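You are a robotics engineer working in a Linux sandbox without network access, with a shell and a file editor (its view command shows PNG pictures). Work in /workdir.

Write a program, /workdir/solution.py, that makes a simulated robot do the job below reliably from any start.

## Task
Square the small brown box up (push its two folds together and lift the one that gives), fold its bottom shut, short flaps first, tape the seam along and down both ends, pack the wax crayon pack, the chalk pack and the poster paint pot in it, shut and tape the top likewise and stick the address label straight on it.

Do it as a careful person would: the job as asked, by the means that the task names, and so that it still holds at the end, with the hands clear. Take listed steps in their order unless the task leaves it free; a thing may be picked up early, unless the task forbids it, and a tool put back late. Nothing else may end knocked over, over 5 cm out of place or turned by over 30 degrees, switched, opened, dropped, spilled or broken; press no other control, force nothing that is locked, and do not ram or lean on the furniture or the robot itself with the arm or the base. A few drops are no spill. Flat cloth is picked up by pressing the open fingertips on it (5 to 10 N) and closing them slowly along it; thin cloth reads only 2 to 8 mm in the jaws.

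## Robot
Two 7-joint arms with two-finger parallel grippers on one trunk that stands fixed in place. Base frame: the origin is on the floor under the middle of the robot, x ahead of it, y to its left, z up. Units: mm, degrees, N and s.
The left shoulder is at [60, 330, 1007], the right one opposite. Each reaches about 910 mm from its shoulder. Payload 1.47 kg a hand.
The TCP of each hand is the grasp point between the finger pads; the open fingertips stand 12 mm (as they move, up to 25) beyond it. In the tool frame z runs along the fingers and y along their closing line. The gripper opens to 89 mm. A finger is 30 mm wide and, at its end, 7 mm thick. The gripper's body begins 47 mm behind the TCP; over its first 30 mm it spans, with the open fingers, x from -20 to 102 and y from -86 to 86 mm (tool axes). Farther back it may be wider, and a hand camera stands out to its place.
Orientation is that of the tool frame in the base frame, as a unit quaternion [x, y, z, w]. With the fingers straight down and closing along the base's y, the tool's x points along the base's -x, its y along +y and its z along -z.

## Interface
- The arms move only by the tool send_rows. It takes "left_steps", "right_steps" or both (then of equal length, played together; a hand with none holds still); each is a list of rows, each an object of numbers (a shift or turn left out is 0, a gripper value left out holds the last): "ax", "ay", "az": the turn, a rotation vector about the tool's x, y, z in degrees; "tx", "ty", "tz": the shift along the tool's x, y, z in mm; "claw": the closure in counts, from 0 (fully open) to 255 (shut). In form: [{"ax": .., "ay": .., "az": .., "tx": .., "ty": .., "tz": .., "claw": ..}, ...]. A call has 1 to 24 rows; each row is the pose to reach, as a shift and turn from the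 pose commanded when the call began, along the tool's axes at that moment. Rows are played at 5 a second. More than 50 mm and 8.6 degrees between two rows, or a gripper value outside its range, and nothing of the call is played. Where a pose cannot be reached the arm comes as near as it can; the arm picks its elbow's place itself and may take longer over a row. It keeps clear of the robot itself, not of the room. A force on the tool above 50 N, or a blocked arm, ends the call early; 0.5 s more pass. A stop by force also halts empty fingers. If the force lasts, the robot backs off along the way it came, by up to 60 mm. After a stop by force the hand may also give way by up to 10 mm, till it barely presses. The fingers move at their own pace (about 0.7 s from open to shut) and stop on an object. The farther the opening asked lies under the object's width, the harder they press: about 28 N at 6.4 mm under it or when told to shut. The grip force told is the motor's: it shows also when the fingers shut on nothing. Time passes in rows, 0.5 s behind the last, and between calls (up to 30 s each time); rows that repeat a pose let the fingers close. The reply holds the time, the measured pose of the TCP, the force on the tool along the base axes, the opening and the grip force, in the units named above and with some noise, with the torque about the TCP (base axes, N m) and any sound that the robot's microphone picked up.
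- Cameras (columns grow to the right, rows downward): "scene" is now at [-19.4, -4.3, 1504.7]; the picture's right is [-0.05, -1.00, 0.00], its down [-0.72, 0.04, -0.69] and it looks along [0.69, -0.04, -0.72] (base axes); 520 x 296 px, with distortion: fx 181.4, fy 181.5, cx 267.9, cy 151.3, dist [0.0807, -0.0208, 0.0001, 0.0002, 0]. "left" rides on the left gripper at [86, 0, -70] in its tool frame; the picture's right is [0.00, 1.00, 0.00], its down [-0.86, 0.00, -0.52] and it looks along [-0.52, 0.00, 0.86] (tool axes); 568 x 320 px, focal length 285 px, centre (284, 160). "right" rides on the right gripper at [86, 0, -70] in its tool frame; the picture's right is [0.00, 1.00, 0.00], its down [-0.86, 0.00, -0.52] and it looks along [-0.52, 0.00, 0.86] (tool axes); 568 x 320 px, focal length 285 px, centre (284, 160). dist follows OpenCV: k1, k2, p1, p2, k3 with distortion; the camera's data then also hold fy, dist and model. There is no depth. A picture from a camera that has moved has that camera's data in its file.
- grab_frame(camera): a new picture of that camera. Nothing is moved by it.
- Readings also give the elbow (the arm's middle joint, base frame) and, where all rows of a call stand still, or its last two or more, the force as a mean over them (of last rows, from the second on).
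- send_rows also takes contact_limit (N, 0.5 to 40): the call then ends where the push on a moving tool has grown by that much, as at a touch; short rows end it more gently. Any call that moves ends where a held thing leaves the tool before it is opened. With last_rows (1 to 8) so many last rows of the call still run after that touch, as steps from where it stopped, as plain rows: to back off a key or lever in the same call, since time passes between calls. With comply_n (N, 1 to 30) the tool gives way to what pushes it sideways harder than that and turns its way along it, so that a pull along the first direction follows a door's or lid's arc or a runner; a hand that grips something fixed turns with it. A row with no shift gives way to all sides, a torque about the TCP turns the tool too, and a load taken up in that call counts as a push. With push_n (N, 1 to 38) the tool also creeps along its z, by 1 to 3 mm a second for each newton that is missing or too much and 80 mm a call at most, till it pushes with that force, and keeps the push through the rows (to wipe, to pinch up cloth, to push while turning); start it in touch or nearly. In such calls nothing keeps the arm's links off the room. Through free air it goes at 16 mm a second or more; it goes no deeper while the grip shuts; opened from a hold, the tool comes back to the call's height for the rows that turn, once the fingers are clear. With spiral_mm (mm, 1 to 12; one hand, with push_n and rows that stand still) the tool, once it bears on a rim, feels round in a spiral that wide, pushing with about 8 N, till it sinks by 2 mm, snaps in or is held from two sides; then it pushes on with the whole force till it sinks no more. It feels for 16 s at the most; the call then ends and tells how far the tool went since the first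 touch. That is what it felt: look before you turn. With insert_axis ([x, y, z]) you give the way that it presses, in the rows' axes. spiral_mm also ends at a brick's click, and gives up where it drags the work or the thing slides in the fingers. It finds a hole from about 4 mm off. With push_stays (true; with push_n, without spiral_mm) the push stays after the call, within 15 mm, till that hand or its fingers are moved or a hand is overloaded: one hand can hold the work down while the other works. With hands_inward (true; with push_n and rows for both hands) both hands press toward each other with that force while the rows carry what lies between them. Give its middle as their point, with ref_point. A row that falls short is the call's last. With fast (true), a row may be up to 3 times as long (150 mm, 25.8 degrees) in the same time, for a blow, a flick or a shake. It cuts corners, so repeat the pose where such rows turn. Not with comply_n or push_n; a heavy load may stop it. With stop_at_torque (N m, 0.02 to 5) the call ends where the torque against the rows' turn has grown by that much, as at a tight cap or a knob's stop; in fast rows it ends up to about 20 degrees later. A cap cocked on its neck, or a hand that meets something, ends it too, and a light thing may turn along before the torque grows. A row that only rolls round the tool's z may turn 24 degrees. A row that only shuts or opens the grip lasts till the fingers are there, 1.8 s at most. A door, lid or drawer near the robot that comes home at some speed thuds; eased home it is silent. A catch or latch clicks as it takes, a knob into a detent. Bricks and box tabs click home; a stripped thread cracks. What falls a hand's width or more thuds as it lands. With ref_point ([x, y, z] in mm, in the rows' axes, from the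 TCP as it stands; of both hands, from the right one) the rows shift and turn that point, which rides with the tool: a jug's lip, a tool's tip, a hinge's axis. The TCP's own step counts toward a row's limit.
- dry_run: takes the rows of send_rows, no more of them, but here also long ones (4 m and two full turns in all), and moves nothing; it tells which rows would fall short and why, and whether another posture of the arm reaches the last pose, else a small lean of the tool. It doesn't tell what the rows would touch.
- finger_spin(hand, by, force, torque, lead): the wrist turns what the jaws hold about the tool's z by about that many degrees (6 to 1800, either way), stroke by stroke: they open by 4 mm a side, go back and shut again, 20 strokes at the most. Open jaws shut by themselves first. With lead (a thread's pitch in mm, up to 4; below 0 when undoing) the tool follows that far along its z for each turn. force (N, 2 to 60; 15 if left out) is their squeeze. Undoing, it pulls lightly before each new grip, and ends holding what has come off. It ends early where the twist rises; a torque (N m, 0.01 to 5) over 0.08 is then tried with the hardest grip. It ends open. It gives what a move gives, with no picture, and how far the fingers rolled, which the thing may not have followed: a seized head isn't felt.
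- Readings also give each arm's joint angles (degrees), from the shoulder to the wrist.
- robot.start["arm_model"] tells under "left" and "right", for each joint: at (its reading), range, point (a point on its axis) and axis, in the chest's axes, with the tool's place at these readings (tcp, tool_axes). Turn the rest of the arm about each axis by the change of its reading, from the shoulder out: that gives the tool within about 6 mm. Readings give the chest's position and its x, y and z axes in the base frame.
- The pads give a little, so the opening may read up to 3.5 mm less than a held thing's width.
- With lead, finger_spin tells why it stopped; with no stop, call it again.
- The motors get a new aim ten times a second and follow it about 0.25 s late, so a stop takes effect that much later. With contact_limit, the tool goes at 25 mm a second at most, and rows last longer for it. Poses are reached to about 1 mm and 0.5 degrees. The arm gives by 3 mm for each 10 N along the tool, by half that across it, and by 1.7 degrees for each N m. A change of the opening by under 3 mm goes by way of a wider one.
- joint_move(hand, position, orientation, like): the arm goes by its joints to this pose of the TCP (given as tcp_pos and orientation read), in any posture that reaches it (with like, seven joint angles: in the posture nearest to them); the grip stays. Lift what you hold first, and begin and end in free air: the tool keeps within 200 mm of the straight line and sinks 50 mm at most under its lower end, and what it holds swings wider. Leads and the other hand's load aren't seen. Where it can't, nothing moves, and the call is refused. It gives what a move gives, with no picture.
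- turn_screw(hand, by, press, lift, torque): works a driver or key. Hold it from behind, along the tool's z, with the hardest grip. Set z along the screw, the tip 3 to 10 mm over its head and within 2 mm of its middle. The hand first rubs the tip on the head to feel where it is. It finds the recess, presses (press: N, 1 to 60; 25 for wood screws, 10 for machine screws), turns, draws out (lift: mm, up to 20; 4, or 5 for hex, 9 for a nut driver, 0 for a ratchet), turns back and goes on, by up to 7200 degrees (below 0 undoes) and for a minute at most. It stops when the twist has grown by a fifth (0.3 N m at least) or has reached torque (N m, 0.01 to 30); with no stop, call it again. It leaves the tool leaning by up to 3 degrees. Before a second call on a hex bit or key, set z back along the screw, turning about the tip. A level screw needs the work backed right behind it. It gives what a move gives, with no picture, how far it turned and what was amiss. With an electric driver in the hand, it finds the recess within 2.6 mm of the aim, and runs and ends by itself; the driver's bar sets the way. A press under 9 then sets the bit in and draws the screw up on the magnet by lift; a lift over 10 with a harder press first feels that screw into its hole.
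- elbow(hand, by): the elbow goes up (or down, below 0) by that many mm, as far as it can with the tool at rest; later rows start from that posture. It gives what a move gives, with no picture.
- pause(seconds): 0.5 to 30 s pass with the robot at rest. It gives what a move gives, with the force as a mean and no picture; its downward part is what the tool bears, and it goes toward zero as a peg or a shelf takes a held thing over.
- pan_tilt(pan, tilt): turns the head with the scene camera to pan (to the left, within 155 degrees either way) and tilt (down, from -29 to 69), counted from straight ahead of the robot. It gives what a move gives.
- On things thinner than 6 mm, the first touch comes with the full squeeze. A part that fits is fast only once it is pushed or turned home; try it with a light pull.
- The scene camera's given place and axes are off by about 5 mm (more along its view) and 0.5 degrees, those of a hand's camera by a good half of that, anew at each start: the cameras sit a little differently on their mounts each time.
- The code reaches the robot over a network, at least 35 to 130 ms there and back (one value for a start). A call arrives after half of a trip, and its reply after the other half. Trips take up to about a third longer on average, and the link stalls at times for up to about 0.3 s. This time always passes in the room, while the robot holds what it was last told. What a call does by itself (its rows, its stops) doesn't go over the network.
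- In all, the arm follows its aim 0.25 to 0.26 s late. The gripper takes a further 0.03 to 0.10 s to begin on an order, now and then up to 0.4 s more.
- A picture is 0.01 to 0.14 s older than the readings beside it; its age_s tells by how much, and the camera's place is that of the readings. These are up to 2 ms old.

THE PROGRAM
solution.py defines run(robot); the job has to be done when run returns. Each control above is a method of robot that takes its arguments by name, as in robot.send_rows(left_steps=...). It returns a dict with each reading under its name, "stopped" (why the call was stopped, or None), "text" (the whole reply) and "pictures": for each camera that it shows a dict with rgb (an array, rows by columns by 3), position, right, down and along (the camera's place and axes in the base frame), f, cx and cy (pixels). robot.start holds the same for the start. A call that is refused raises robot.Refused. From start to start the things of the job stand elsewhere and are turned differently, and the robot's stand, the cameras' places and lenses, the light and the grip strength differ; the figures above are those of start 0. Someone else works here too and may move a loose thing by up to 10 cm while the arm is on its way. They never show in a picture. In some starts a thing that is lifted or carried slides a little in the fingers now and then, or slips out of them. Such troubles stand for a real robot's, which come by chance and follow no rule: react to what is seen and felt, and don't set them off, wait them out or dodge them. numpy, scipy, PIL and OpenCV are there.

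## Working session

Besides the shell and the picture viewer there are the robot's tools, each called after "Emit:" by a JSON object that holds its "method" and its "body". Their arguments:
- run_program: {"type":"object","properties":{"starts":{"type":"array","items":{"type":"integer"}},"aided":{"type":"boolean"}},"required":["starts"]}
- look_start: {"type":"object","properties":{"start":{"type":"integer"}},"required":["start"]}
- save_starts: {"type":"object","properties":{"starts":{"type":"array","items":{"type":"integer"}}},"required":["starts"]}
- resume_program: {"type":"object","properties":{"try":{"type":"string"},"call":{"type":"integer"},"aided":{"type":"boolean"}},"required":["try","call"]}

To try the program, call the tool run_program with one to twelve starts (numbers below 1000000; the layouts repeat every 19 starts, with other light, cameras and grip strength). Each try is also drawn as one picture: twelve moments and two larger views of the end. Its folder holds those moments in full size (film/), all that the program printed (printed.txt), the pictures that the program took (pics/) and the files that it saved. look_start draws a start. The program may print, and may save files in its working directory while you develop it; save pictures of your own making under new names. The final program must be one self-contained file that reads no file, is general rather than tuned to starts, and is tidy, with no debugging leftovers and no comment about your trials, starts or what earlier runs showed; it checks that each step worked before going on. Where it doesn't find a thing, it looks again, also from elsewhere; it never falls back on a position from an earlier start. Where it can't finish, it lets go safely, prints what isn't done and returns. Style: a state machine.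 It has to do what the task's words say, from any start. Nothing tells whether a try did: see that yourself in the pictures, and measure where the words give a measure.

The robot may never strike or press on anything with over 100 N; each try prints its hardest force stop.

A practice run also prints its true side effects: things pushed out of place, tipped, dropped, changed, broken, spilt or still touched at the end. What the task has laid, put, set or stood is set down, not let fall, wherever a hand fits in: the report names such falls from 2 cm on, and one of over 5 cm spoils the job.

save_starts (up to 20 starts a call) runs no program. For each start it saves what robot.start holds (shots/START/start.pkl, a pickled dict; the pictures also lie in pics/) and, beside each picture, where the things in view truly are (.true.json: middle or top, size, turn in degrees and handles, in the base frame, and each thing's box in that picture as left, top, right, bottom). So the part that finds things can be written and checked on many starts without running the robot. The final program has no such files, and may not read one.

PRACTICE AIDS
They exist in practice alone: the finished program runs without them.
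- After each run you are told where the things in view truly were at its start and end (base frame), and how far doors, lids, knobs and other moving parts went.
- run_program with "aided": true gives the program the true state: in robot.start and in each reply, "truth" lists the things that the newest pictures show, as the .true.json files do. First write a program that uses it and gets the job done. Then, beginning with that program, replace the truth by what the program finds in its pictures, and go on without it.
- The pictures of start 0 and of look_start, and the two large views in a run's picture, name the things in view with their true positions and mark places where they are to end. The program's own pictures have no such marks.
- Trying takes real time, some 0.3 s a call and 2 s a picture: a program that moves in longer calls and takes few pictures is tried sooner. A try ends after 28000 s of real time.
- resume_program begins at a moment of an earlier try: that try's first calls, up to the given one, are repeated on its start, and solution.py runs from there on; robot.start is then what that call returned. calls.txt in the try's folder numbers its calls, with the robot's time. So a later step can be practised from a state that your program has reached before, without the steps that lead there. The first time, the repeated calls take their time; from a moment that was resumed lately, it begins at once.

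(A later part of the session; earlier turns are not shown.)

View /workdir/m.png

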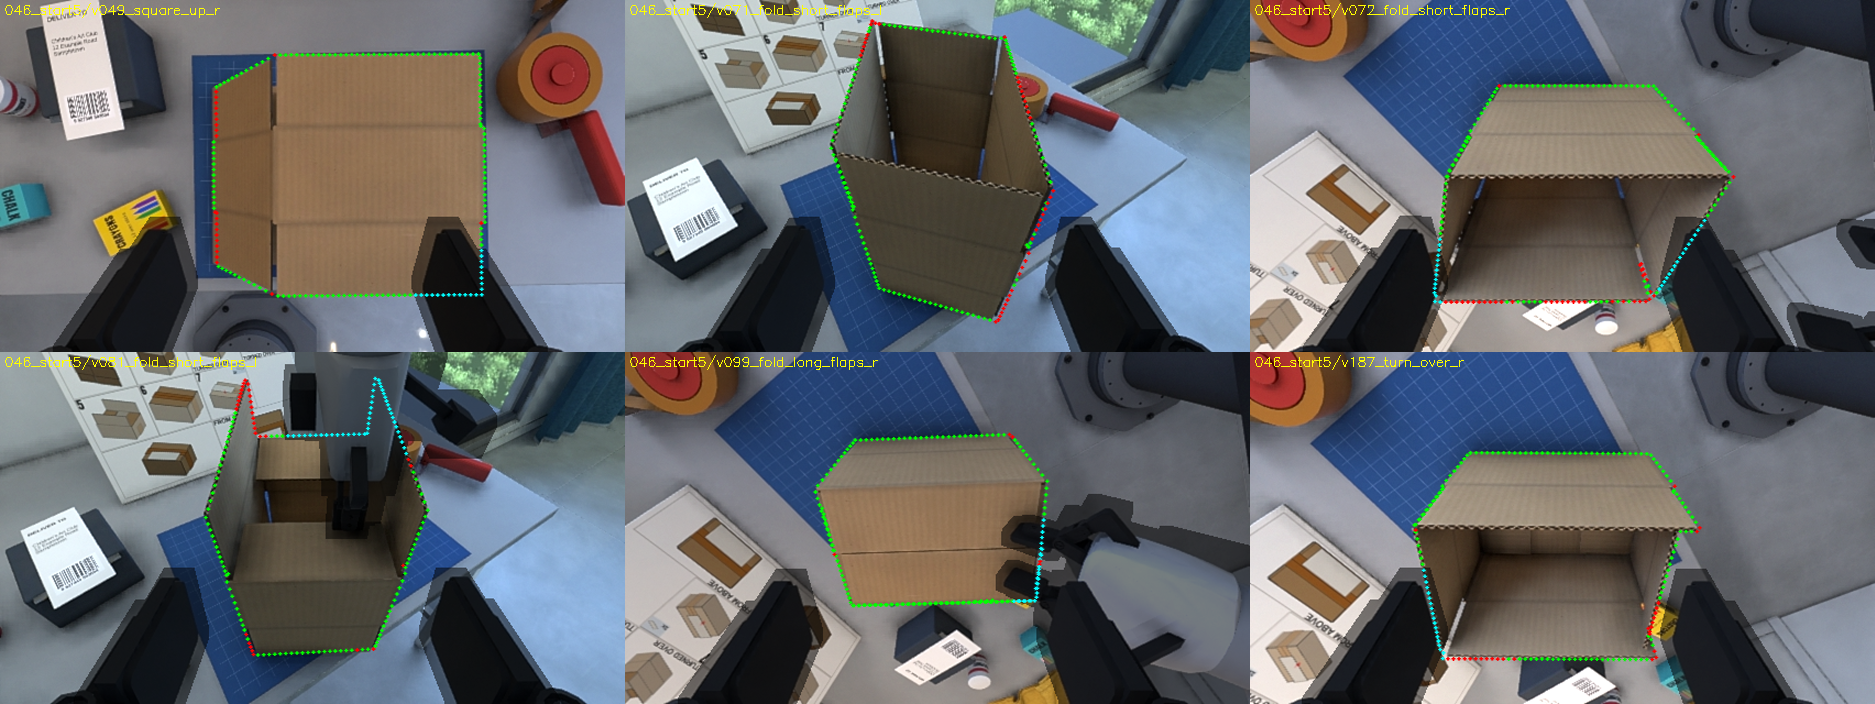

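```bash
cd /workdir; wc -l src/* dev/*.py; cat src/a_geometry.py
```

```text
   390 src/a_geometry.py
   148 src/b_arms.py
   177 src/c_vision.py
   697 src/d_job.py
    11 dev/build.py
     7 dev/cache.py
    20 dev/e1.py
    18 dev/e10.py
    19 dev/e11.py
    15 dev/e12.py
    23 dev/e13.py
    25 dev/e14.py
    23 dev/e15.py
    20 dev/e16.py
    22 dev/e17.py
    25 dev/e18.py
    25 dev/e19.py
    17 dev/e2.py
    25 dev/e20.py
    22 dev/e21.py
    26 dev/e22.py
    27 dev/e23.py
    25 dev/e24.py
    18 dev/e25.py
    27 dev/e3.py
    16 dev/e4.py
    15 dev/e5.py
    10 dev/e6.py
    15 dev/e7.py
    33 dev/e8.py
    29 dev/e9.py
   183 dev/explore_lib.py
    55 dev/eye.py
    34 dev/fitctl.py
    24 dev/g.py
    27 dev/hand.py
   123 dev/harness.py
    21 dev/ikscan.py
    38 dev/kin.py
     6 dev/load.py
   142 dev/mock.py
    12 dev/mont.py
    47 dev/scan.py
     6 dev/sub.py
    30 dev/tab.py
    25 dev/vis.py
  2743 total
"""Square up, tape, fill, shut and label a small cardboard box with two arms.

The job is a state machine (class Job). Arms moves the hands, Eyes finds the things in the
pictures of the two hand cameras. Units: mm, degrees and N, in the robot's base frame.
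"""
import functools
import itertools
import re
from collections import Counter
from dataclasses import dataclass, field, replace
from typing import NamedTuple

import cv2
import numpy as np
from scipy.optimize import least_squares
from scipy.spatial.transform import Rotation

HANDS = ("left", "right")
X, Y, Z = np.eye(3)


class Trouble(Exception):
    """A step did not work out."""


def need(condition, complaint):
    if not condition:
        raise Trouble(complaint)


# ---------------------------------------------------------------- geometry

def sin(angle):
    return np.sin(np.radians(angle))


def cos(angle):
    return np.cos(np.radians(angle))


def wrap(angle, period=360.0):
    return (angle + period / 2) % period - period / 2


def norm(vector):
    return float(np.linalg.norm(vector))


def unit(vector):
    return np.asarray(vector, float) / norm(vector)


def heading(angle):
    return np.array([cos(angle), sin(angle), 0.0])


def bearing(vector):
    return float(np.degrees(np.arctan2(vector[1], vector[0])))


def at_height(point, z):
    return np.array([point[0], point[1], z], float)


def turn(axis, angle):
    return Rotation.from_rotvec(unit(axis) * np.radians(angle)).as_matrix()


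def frame(z, x):
    """Tool axes: fingers along z, the camera's side as near to x as can be."""
    z = unit(z)
    x = unit(x - z * (x @ z))
    return np.column_stack([x, np.cross(z, x), z])


def upright(angle, tilt=0.0):
    """Fingers down, the camera toward the heading, the fingers tilted that way too."""
    return frame(-Z, heading(angle)) @ turn(Y, tilt)


class Pose(NamedTuple):
    p: np.ndarray
    R: np.ndarray

    def shifted(self, shift):
        return Pose(self.p + shift, self.R)

    def backed(self, distance):
        return self.shifted(-distance * self.R[:, 2])

    def at_height(self, z):
        return Pose(at_height(self.p, z), self.R)

    def turn_to(self, other):
        return Rotation.from_matrix(self.R.T @ other.R).as_rotvec(degrees=True)

    def toward(self, other, share):
        part = Rotation.from_rotvec(share * self.turn_to(other), degrees=True).as_matrix()
        return Pose(self.p + share * (other.p - self.p), self.R @ part)


# ---------------------------------------------------------------- the robot's shape

FULL_OPENING = 89.0
SHOULDERS = {"left": np.array([60.0, 330.0, 1007.0]), "right": np.array([60.0, -330.0, 1007.0])}
EASY_SPAN = 622.0
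CAMERA_PLACE = np.array([86.0, 0.0, -70.0])
CAMERA_AXES = np.column_stack([Y, unit([-0.856, 0, -0.517]), unit([-0.517, 0, 0.856])])


def span(hand, pose):
    """The shortest distance from shoulder to wrist centre with which the arm gets to the pose."""
    offset = pose.backed(247).p - SHOULDERS[hand]
    along = offset @ pose.R[:, 2]
    return float(np.hypot(np.sqrt(offset @ offset - along ** 2) - 76, along))


def finger_length(opening):
    """How far the fingertips stand beyond the TCP."""
    return float(np.sqrt(57 ** 2 - (opening / 2 - 7) ** 2) - 30.6)


def hand_blocks(opening):
    """The hand as blocks in its tool frame, each given by two opposite corners."""
    tip, half = finger_length(opening), opening / 2
    knuckle = np.interp(opening, [0, 53, FULL_OPENING], [52, 75, 88])
    finger = np.array([[(-15, half, tip - 44), (15, half + 6.5, tip)],
                       [(-10, half + 6.5, tip - 46), (10, half + 13, tip - 10)],
                       [(-14, half + 8, tip - 62), (14, (half + 18 + knuckle) / 2, tip - 46)],
                       [(-14, 10, tip - 88), (14, knuckle, tip - 62)]])
    rest = np.array([[(-22, -52, -100), (32, 52, -47)], [(-55, -20, -120), (-22, 20, -82)],
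                     [(75, -22, -98), (112, 22, -66)], [(-44, -48, -300), (44, 48, -100)]])
    return np.concatenate([finger, finger * [1, -1, 1], rest])


@functools.cache
def hand_points(opening):
    """Points all over the hand, in its tool frame."""
    points = []
    for low, high in hand_blocks(opening):
        counts = np.minimum(np.abs(high - low) // 14 + 2, 7).astype(int)
        points += itertools.product(*map(np.linspace, low, high, counts))
    return np.array(points)


def fingertips_at(point, R, opening=0.0):
    """The pose with the middle between the fingertips at the point."""
    return Pose(np.asarray(point, float), R).backed(finger_length(opening))


def touching(point, R, direction):
    """The pose in which the shut fingertips, pushing along the direction, meet a face at the point."""
    x, y, z = np.abs(R.T @ direction)
    lead = max(15 * x + 6.5 * y, 10 * x + 13 * y - 10 * z)
    return fingertips_at(point - lead * direction, R)


def looking(eye, target, angle):
    """The pose in which the hand's camera, on the hand's side toward the heading, faces a target."""
    along = unit(np.subtract(target, eye))
    right = heading(angle - 90)
    right = unit(right - along * (right @ along))
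    R = np.column_stack([right, np.cross(along, right), along]) @ CAMERA_AXES.T
    return Pose(eye - R @ CAMERA_PLACE, R)


def within_reach(hand, pose, spare=0.0):
    """The pose, drawn toward the shoulder as far as the arm needs."""
    inward = unit(at_height(SHOULDERS[hand] - pose.p, 0))
    return next(nearer for nearer in (pose.shifted(step * inward) for step in range(0, 900, 5))
                if span(hand, nearer) < EASY_SPAN - spare)


def view_from_above(hand, target, height, angle):
    """A view of the target from that far above it, as nearly straight down as the arm can."""
    inward = unit(at_height(SHOULDERS[hand] - target, 0))
    views = (looking(target + height * Z + step * inward, target, angle) for step in range(0, 900, 15))
    return next(view for view in views if span(hand, view) < EASY_SPAN)


# ---------------------------------------------------------------- the things
# Each kind tells its shape, as convex solids with a tint, and how it may differ from a guess.

TABLE = 730.0                           # height of the table top
CARD = 3.5                              # thickness of the cardboard
FLAP = 76.0                             # from a flap's crease to its edge
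HALF_LENGTH, HALF_WIDTH = 111.75, 76.75  # from the box's middle to the middles of its walls
TUBE = 253.0                            # from flap edge to flap edge
SHUT_HEIGHT = 105.0                     # of the box with both sides shut
FLOOR = 8.0                             # thickness of the shut bottom
CRAYONS, CHALK, POT = "wax crayon pack", "chalk pack", "poster paint pot"
LABEL, FEEDER, MAT, ROLL = "address label", "label feeder", "mat", "tape roll"
SIZES = {CRAYONS: (95, 55, 22), CHALK: (86, 48, 36), POT: (48, 48, 56),
         LABEL: (164, 70, 0), FEEDER: (118, 120, 75), MAT: (320, 420, 2)}
TINTS = {CRAYONS: "yellow", CHALK: "teal", POT: "white", LABEL: "white", MAT: "blue"}


def rectangle(length, width):
    return np.array([[1, 1, 0], [-1, 1, 0], [-1, -1, 0], [1, -1, 0]]) * [length / 2, width / 2, 0]


def circle(diameter):
    angles = np.arange(0, 360, 15)
    return np.column_stack([cos(angles), sin(angles), 0 * angles]) * diameter / 2


def swept(points, *shifts):
    """The corners of the solid that the points fill when moved by all mixes of the shifts."""
    for shift in shifts:
        points = np.vstack([points, points + shift])
    return points


@dataclass
class Thing:
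    """A block on the table: the middle of its foot, the heading of its length, its size."""
    name: str
    foot: np.ndarray
    angle: float
    size: tuple

    SPREAD = (30, 30, 20)

    def varied(self, x, y, angle):
        return replace(self, foot=self.foot + [x, y, 0], angle=self.angle + angle)

    def shape(self):
        if self.name == POT:
            return [("white", self.top + circle(self.size[0]))]
        outline = self.foot + rectangle(*self.size[:2]) @ turn(Z, self.angle).T
        return [(TINTS[self.name], swept(outline, self.size[2] * Z))]

    @property
    def top(self):
        return self.foot + self.size[2] * Z

    def distance(self, points):
        half = np.array(self.size) / 2
        outside = np.abs((points - self.foot - half[2] * Z) @ turn(Z, self.angle)) - half
        if self.name in (POT, ROLL):
            outside[:, :2] = [[0, -np.inf]] + (np.hypot(*(outside + half)[:, :2].T) - half[0])[:, None]
        gaps = np.linalg.norm(np.maximum(outside, 0), axis=1) + np.minimum(outside.max(axis=1), 0)
        return float(gaps.min())


@dataclass
class Tube:
    """The box on its side: its left fold, the heading of its folds, and how far it is opened."""
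    fold: np.ndarray
    angle: float
    opened: float = 2.0

    name = "box"
    SPREAD = property(lambda self: (30, 30, 20, 15 if self.opened > 10 else 0.1))

    def varied(self, x, y, angle, opened=0.0):
        fold = self.middle + [x, y, 0] + 187 * heading(self.angle + angle + 90)
        return Tube(fold, self.angle + angle, self.opened + opened)

    def shape(self):
        away, wall = heading(self.angle), 150 * (cos(self.opened) * self.right + sin(self.opened) * Z)
        return [("brown", swept(self.fold - length / 2 * away + inset * self.right,
                                length * away, (224 - 2 * inset) * self.right, wall, 2 * CARD * Z))
                for length, inset in ((TUBE - 2 * FLAP, 0), (TUBE, 4))]

    @property
    def right(self):
        return heading(self.angle - 90)

    @property
    def middle(self):
        return self.fold + 187 * self.right


@dataclass
class Box:
    """The standing box. Its seam runs along `along`, from the far end to the near end.

    The upper flaps are "far" and "near" (short), "left" and "right" (long); 90 degrees is shut.
    """
    foot: np.ndarray
    angle: float
    bottom_up: bool
    shear: float = 0.0
    flaps: dict = field(default_factory=lambda: dict.fromkeys(("far", "near", "left", "right"), 0.0))

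    name = "box"

    @property
    def SPREAD(self):
        return (30, 30, 10, 8 if self.shear else 2, *(20 if folded < 60 else 1 for folded in self.flaps.values()))

    def varied(self, x, y, angle, shear=0.0, *folds):
        flaps = {**self.flaps, **{flap: self.flaps[flap] + fold for flap, fold in zip(self.flaps, folds)}}
        return Box(self.foot + [x, y, 0], self.angle + angle, self.bottom_up, self.shear + shear, flaps)

    def shape(self):
        length, width = self.along, heading(self.angle + self.shear)
        sides = [(2 * HALF_LENGTH + CARD) * length, (2 * HALF_WIDTH + CARD) * width]
        solids = [swept(self.foot - sum(sides) / 2, *sides, (self.height - 2) * Z)]
        for flap, folded in self.flaps.items():
            crease, inward = self.crease(flap)
            if flap in ("far", "near"):
                edge = (2 * HALF_WIDTH - FLAP_IN[0]) * width
                inward = turn(Z, self.shear) @ inward
            else:
                edge = (2 * HALF_LENGTH - FLAP_IN[1]) * length
                crease = crease - (inward @ self.across) * HALF_WIDTH * sin(self.shear) * length
            out, into = inward * sin(folded) + Z * cos(folded), inward * cos(folded) - Z * sin(folded)
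            solids.append(swept(crease - edge / 2 - CARD / 2 * into, edge, FLAP * out, CARD * into))
        return [("brown", solid) for solid in solids]

    @property
    def along(self):
        return heading(self.angle + 90)

    @property
    def across(self):
        return heading(self.angle)

    @property
    def height(self):
        return SHUT_HEIGHT + (74 if self.bottom_up else 0)

    def point(self, along=0.0, across=0.0, up=0.0):
        """A point given from the middle of the shut upper face."""
        return self.foot + along * self.along + across * self.across + (self.height + up) * Z

    def crease(self, flap, offset=0.0):
        """A point on the flap's crease, and the level direction in which the flap shuts."""
        if flap in ("far", "near"):
            side = 1 if flap == "near" else -1
            shift = offset * heading(self.angle + self.shear)
            return self.point(side * HALF_LENGTH, 0, -6) + shift, -side * self.along
        side = 1 if flap == "left" else -1
        return self.point(offset, side * HALF_WIDTH * cos(self.shear), -2), -side * self.across

    def on_flap(self, flap, folded, radius, offset=0.0):
        """A point on the flap's outer face, and the directions out along the flap and into it."""
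        crease, inward = self.crease(flap, offset)
        out = inward * sin(folded) + Z * cos(folded)
        into = inward * cos(folded) - Z * sin(folded)
        return crease + radius * out - CARD / 2 * into, out, into

    def leaning(self, along, across, camera):
        """Fingers down, the wrist leaning by these angles, the camera toward a direction."""
        lean = np.tan(np.radians([along, across]))
        return frame(-Z - lean[0] * self.along - lean[1] * self.across, camera)

    def block(self):
        return Thing("box", self.foot, self.angle + 90, (245, 185, self.height + FLAP))


@dataclass
class Gun:
    """The tape gun on its side: its roller's middle and the heading from handle to roller."""
    roller: np.ndarray
    angle: float

    name = "tape gun"
    SPREAD = (30, 30, 20)

    def varied(self, x, y, angle):
        roller = self.point(-140, 40) + [x, y, 0] + turn(Z, self.angle + angle) @ [140, -40, 0]
        return Gun(roller, self.angle + angle)

    def shape(self):
        handle, hub = self.point(-229.5, 33, -10) + rectangle(132, 20.5) @ turn(Z, self.angle).T, self.point(-106.7, 60, 27)
        return [("red", swept(handle, 25 * Z)), ("orange", swept(hub + circle(107), -54 * Z)), ("hub", hub + circle(75))]

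    def point(self, ahead, aside, up=0.0):
        return self.roller + turn(Z, self.angle) @ [ahead, aside, up]

    @staticmethod
    def grasp(tilt):
        """The hand's pose on the handle, in the gun's own frame."""
        return Pose(np.array([-178, 33, 1 + min(tilt, 20) / 6]), upright(0, tilt))

    def hand(self, grasp, up=0.0, roll=0.0):
        """The pose of the hand that holds the gun lifted from here and rolled about its length."""
        return Pose(self.point(*grasp.p) + up * Z, turn(Z, self.angle) @ turn(X, roll) @ grasp.R)

    def tilt_needed(self):
        return next((tilt for tilt in (0, 10, 20, 30) if span("right", self.hand(self.grasp(tilt), 25)) < EASY_SPAN), 40)

    def blocks(self):
        return [Thing(ROLL, self.point(-106.7, 60, -29), self.angle, (108, 108, 60)),
                Thing("gun", self.point(-135, 20, -29), self.angle, (310, 70, 50))]

FLAP_IN = [3.5, 3.5]
```

```bash
cd /workdir; cat src/b_arms.py; cat src/c_vision.py
```

```text
# ---------------------------------------------------------------- moving

class Arms:
    """Moves the hands through poses of the base frame and keeps the newest readings."""

    ROWS = 24

    def __init__(self, robot):
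        self.robot = robot
        self.readings = dict(robot.start)
        self.aim = {hand: self.pose(hand) for hand in HANDS}
        self.carrying = set()
        self.heard = []

    def call(self, control, **arguments):
        try:
            reply = getattr(self.robot, control)(**arguments)
        except self.robot.Refused as refusal:
            raise Trouble(f"{control} was refused: {refusal}") from refusal
        self.readings.update(reply)
        for sounds in re.findall(r"heard: (.*)", reply.get("text", "")):
            self.heard += re.findall(r"\w+", sounds)
        return reply

    def pose(self, hand):
        R = Rotation.from_quat(self.readings[hand + "_orientation"]).as_matrix()
        return Pose(np.array(self.readings[hand + "_tcp_pos"], float), R)

    def force(self, hand):
        return np.array(self.readings[hand + "_contact_force"], float)

    def opening(self, hand):
        return float(self.readings[hand + "_gripper_width"])

    def picture(self, hand):
        return self.call("grab_frame", camera=hand)["pictures"][hand]

    def rest(self, seconds=0.5):
        self.call("pause", seconds=seconds)

    def move(self, left=None, right=None, openings=None, step=40.0, swing=7.5, gently=False,
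             touch=None, loaded=False):
        """Go straight through the poses (one or a list for each hand); True if a touch ended it.

        openings gives a hand one opening, or one for each of its poses. A loaded move goes on
        from the pose last aimed at, and so keeps the push that the hand has.
        """
        goals = {hand: [poses] if isinstance(poses, Pose) else list(poses)
                 for hand, poses in zip(HANDS, (left, right)) if poses is not None}
        if not loaded:
            self.aim.update({hand: self.pose(hand) for hand in goals})
        stages = []
        for i in range(max(map(len, goals.values()))):
            stage = {}
            for hand, poses in goals.items():
                wanted = np.atleast_1d((openings or {}).get(hand, np.nan))
                stage[hand] = poses[min(i, len(poses) - 1)], wanted[min(i, len(wanted) - 1)]
            stages.append(stage)
        options = {"contact_limit": touch} if touch else {}
        rows, hitches = self.rows_through(stages, step, swing, gently), 0
        while rows:
            reply = self.send(rows[:self.ROWS], **options)
            why = reply["stopped"] or ""
            if not why and "out of reach" not in reply["text"]:
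                self.aim.update({hand: pose for hand, (pose, _) in rows[:self.ROWS][-1].items()})
                rows = rows[self.ROWS:]
                continue
            self.aim.update({hand: self.pose(hand) for hand in goals})
            if "as much as" in why:
                return True
            self.excuse(why, reply["text"], hitches)
            hitches += 1
            done = int(re.search(r"row (\d+)", why or reply["text"]).group(1))
            rows = self.rows_through(rows[min(done, len(rows) - 1):], step, swing, False)
        return False

    def excuse(self, why, text, hitches):
        """Let a move go on after a stop that did no harm."""
        if not why:
            short = re.search(r"short by ([\d.]+) mm and ([\d.]+) degrees", text)
            need(short and float(short.group(1)) < 12 and float(short.group(2)) < 5 and hitches < 3,
                 "a pose was out of reach")
            return
        need("left the tool" in why and hitches < 3, why.split(";")[0])
        for hand in self.carrying:
            need(f"{hand} hand" not in why or self.opening(hand) > 2, f"the {hand} hand lost its load")

    def rows_through(self, stages, step, swing, gently):
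        """Cut the way through the stages into rows."""
        rows, start = [], dict(self.aim)
        for stage in stages:
            length = max(max(norm(pose.p - start[hand].p) / step, norm(start[hand].turn_to(pose)) / swing)
                         for hand, (pose, _) in stage.items())
            count = max(1, int(np.ceil(length * (np.pi / 2 if gently else 1))))
            for share in np.arange(1, count + 1) / count:
                share = (1 - cos(180 * share)) / 2 if gently else share
                rows.append({hand: (start[hand].toward(pose, share), opening)
                             for hand, (pose, opening) in stage.items()})
            start = {hand: pose for hand, (pose, _) in stage.items()}
        return rows

    def send(self, rows, **options):
        for hand in rows[0]:
            aim, steps = self.aim[hand], []
            for pose, opening in (row[hand] for row in rows):
                values = [*(aim.R.T @ (pose.p - aim.p)), *aim.turn_to(pose)]
                steps.append(dict(zip(("tx", "ty", "tz", "ax", "ay", "az"), map(float, values))))
                if not np.isnan(opening):
                    steps[-1]["claw"] = float(np.clip(255 * (1 - opening / FULL_OPENING), 0, 255))
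            options[hand + "_steps"] = steps
        return self.call("send_rows", **options)

    def go(self, hand, poses, opening=np.nan, **options):
        """Move one hand."""
        return self.move(**{hand: poses}, openings={hand: opening}, **options)

    def shift(self, hand, shift, **options):
        return self.go(hand, self.pose(hand).shifted(shift), **options)

    def grip(self, hand, opening):
        """Set the fingers (0 squeezes) and tell the opening they came to."""
        self.carrying.discard(hand)
        self.go(hand, self.aim[hand], opening, loaded=True)
        return self.opening(hand)

    def press(self, hand, force, rows=8):
        """Push down with this force, and go on pushing till the hand is moved."""
        down = [float(value) for value in -self.aim[hand].R[2]]
        for _ in range(4):
            reply = self.send([{hand: (self.aim[hand], np.nan)}] * rows, push_n=force, insert_axis=down, push_stays=True)
            self.aim[hand] = self.pose(hand)
            if not reply["stopped"] and self.force(hand)[2] > 0.7 * force:
                return
        raise Trouble(f"the {hand} hand found nothing to press on")

    def lower_elbow(self, hand, height):
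        self.call("elbow", hand=hand, by=float(height - self.readings[hand + "_elbow"][2]))
        need(self.readings[hand + "_elbow"][2] < height + 25, f"the {hand} elbow did not come down")

    def swing(self, hand, pose, joints):
        """Go by the joints to a pose in free air, in the posture nearest to these joint angles."""
        reply = self.call("joint_move", hand=hand, position=[float(value) for value in pose.p],
                          orientation=[float(value) for value in Rotation.from_matrix(pose.R).as_quat()],
                          like=list(joints))
        self.aim[hand] = self.pose(hand)
        need(not reply["stopped"] and norm(self.aim[hand].p - pose.p) < 15, f"the {hand} arm was held up")


# ---------------------------------------------------------------- seeing

def tinted(rgb, tint):
    """How much each pixel has of the tint; it drops by about 1 across a clear edge."""
    total = rgb.sum(axis=-1) + 12
    red, green, blue = np.moveaxis(rgb, -1, 0) / total
    return {"brown": lambda: (red - blue) / 0.14,
            "orange": lambda: np.maximum(red - blue, 0) / 0.22,
            "blue": lambda: (blue - red) / 0.25,
            "yellow": lambda: np.maximum(green - blue, 0.06) / 0.25,
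            "teal": lambda: np.maximum(green - red, 0) * (green > 0.85 * blue) / 0.12,
            "red": lambda: (red - green) / 0.25,
            "hub": lambda: (red - green) / 0.15,
            "white": lambda: np.log(rgb.min(axis=-1) + 4) / 0.3}[tint]()


class Outline(NamedTuple):
    """Spots on a shape's outline in one view, each at a share of the way between two corners."""
    first: np.ndarray
    second: np.ndarray
    share: np.ndarray
    outward: np.ndarray
    tint: np.ndarray

    def points(self, shape):
        corners = np.vstack([solid for _, solid in shape])
        return corners[self.first] + self.share[:, None] * (corners[self.second] - corners[self.first])


class View:
    """A picture of a hand camera, with the hands blanked out."""

    def __init__(self, picture, mount, hands):
        self.position = np.array(picture["position"], float)
        self.axes = np.column_stack([picture[axis] for axis in ("right", "down", "along")])
        self.focus, self.centre = picture["f"], np.array([picture["cx"], picture["cy"]]) - 0.5
        self.mount = mount              # how the camera sits off its stated place: shift and turn
        self.rgb = cv2.GaussianBlur(np.float32(picture["rgb"]), (0, 0), 0.8)
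        self.tints = {}
        hidden = np.zeros(self.rgb.shape[:2], np.uint8)
        for pose, opening in hands:
            for low, high in hand_blocks(opening):
                corners = swept(low, *np.diag(high - low)) @ pose.R.T + pose.p
                if ((corners - self.position) @ self.axes[:, 2]).min() > 15:
                    cv2.fillConvexPoly(hidden, cv2.convexHull(np.int32(self.project(corners))), 1)
        self.rgb[cv2.dilate(hidden, np.ones((11, 11))) > 0] = np.nan

    def project(self, points):
        axes = self.axes @ Rotation.from_rotvec(self.mount[3:], degrees=True).as_matrix()
        local = (points - self.position) @ axes - self.mount[:3]
        return self.centre + self.focus * local[..., :2] / np.maximum(local[..., 2:], 5)

    def sample(self, tint, pixels):
        """The tint at these pixels; not a number where nothing is seen."""
        if tint not in self.tints:
            self.tints[tint] = np.float32(tinted(self.rgb, tint))
        return cv2.remap(self.tints[tint], np.float32(pixels), None, cv2.INTER_LINEAR,
                         borderMode=cv2.BORDER_CONSTANT, borderValue=np.nan)

    def outline(self, shape, pitch):
        """Spots that many pixels apart, wherever no solid of the same tint or a later one is in the way."""
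        pixels = [self.project(solid) for _, solid in shape]
        hulls = [cv2.convexHull(np.float32(corners), returnPoints=False)[:, 0] for corners in pixels]
        rims = [corners[hull] for corners, hull in zip(pixels, hulls)]
        sides = [np.roll(rim, -1, axis=0) - rim for rim in rims]
        lengths = [np.linalg.norm(side, axis=1) + 1e-9 for side in sides]
        normals = [side[:, ::-1] * [1, -1] / length[:, None] for side, length in zip(sides, lengths)]
        spots, first_corner = [], 0
        for i, (tint, solid) in enumerate(shape):
            ends = np.cumsum(lengths[i])
            way = np.linspace(0, ends[-1], int(np.clip(ends[-1] / pitch, 4, 300)), endpoint=False) + 1e-6
            side = np.minimum(np.searchsorted(ends, way), len(ends) - 1)
            share = 1 - (ends[side] - way) / lengths[i][side]
            beside = rims[i][side] + share[:, None] * sides[i][side] + 1.5 * normals[i][side]
            free = np.ones(len(way), bool)
            for j, (other, _) in enumerate(shape):
                if j > i or j < i and other == tint:
                    depth = ((beside[:, None] - rims[j]) * normals[j]).sum(axis=2).max(axis=1)
                    free &= depth > (0 if other == tint else 4)
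            side, corners = side[free], first_corner + hulls[i]
            spots.append((corners[side], np.roll(corners, -1)[side], share[free], normals[i][side], np.full(len(side), tint)))
            first_corner += len(solid)
        return Outline(*map(np.concatenate, zip(*spots)))

    def profiles(self, outline, pixels):
        """The tints at pixels given for each spot of the outline."""
        values = np.full(pixels.shape[:2], np.nan)
        for tint in set(outline.tint):
            values[outline.tint == tint] = self.sample(tint, pixels[outline.tint == tint])
        return values

    def edges(self, shape, reach):
        """The outline, and for each spot: whether it is seen, and the edge's pixel and clarity."""
        outline = self.outline(shape, 5)
        pixels = self.project(outline.points(shape))
        offsets = np.arange(-reach - 2, reach + 2.1, 0.5)
        profiles = self.profiles(outline, pixels[:, None] + offsets[:, None] * outline.outward[:, None])
        drops = profiles[:, :-6] - profiles[:, 6:]
        peaks = (drops[:, 1:-1] >= drops[:, :-2]) & (drops[:, 1:-1] > drops[:, 2:])
        clarity, offsets = np.where(peaks, np.clip(drops[:, 1:-1], 0, 1), 0), offsets[4:-4]
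        best = np.argmax(clarity * (1 - 0.3 * np.abs(offsets) / reach), axis=1)
        seen = ~np.isnan(drops[:, len(offsets) // 2 + 1])
        return outline, seen, pixels + offsets[best, None] * outline.outward, clarity[np.arange(len(best)), best] * seen


class Eyes:
    """Finds things by laying the outlines of their shapes on the edges in the pictures."""

    MOUNT_SPREAD = (3, 3, 4, 0.3, 0.3, 0.3)

    def __init__(self):
        self.mounts = np.zeros((2, 6))

    def view(self, arms, hand):
        picture = arms.picture(hand)
        return View(picture, self.mounts[HANDS.index(hand)], [(arms.pose(side), arms.opening(side)) for side in HANDS])

    def fit(self, views, things, calibrate=False, reaches=(12, 8, 5, 3, 2)):
        """The things, moved to fit the views best; calibrating, the cameras' mounts are fitted too."""
        spreads = [thing.SPREAD for thing in things] + [2 * self.MOUNT_SPREAD] * calibrate
        spread, cuts = np.concatenate(spreads), np.cumsum([len(part) for part in spreads])

        def varied(values):
            parts = np.split(values * spread, cuts)
            if calibrate:
                self.mounts[:] = parts[len(things)].reshape(2, 6)
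            return [thing.varied(*part) for thing, part in zip(things, parts)]

        def shape(values):
            return [solid for thing in varied(values) for solid in thing.shape()]

        def misfits(values):
            now = shape(values)
            return np.concatenate([
                ((view.project(outline.points(now)) - pixels) * outline.outward).sum(axis=1) * (clarity > 0.25) * clarity
                for view, (outline, _, pixels, clarity) in zip(views, found)] + [2 * values])

        values = np.zeros(len(spread))
        if calibrate:
            values[-12:] = self.mounts.ravel() / spread[-12:]
        for reach in reaches:
            found = [view.edges(shape(values), reach) for view in views]
            values = least_squares(misfits, values, loss="cauchy", f_scale=reach / 3, max_nfev=6).x
        return varied(values)

    @staticmethod
    def support(views, thing):
        """Which share of the thing's outline lies on edges; what no view shows half of counts less."""
        found = [view.edges(thing.shape(), 2)[1::2] for view in views]
        shown = max(seen.mean() for seen, _ in found)
        return sum((clarity > 0.35).sum() for _, clarity in found) / max(1, sum(seen.sum() for seen, _ in found)) * min(1, shown / 0.5)

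    @staticmethod
    def candidates(views, guess, extent, turns):
        """The likeliest places within the extent (x and y) around a guess, the best first."""
        tiles = [np.linspace(-half, half, 2 * int(np.ceil(half / 90)) + 1)[1::2] for half in extent]
        steps = [np.arange(-half / len(tile), half / len(tile) + 1, 6) for half, tile in zip(extent, tiles)]
        shifts = np.array(list(itertools.product(*steps, [0])))
        found = []
        for x, y, angle in itertools.product(*tiles, turns):
            shape, scores = guess.varied(x, y, angle).shape(), np.zeros(len(shifts))
            for view in views:
                outline = view.outline(shape, 12)
                pixels = view.project(outline.points(shape)[:, None] + shifts)
                inside, outside = (view.profiles(outline, pixels + side * outline.outward[:, None]) for side in (-4, 4))
                scores += np.nansum(np.clip(inside - outside, -1, 1), axis=0) / max(1, len(pixels))
            found.append((scores.max(), *(shifts[scores.argmax(), :2] + [x, y]), angle))
        return [guess.varied(*place) for _, *place in sorted(found, reverse=True)]

    def find(self, views, guess, extent=(30, 30), turns=(0,)):
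        """The thing, sought within the extent around a guess and at these turns from it, or None."""
        fits = [self.fit(views, [start])[0] for start in self.candidates(views, guess, extent, turns)[:3]]
        support, best = max(((self.support(views, fit), fit) for fit in fits), key=lambda pair: pair[0])
        self.last = support, best
        return best if support > 0.6 else None
```

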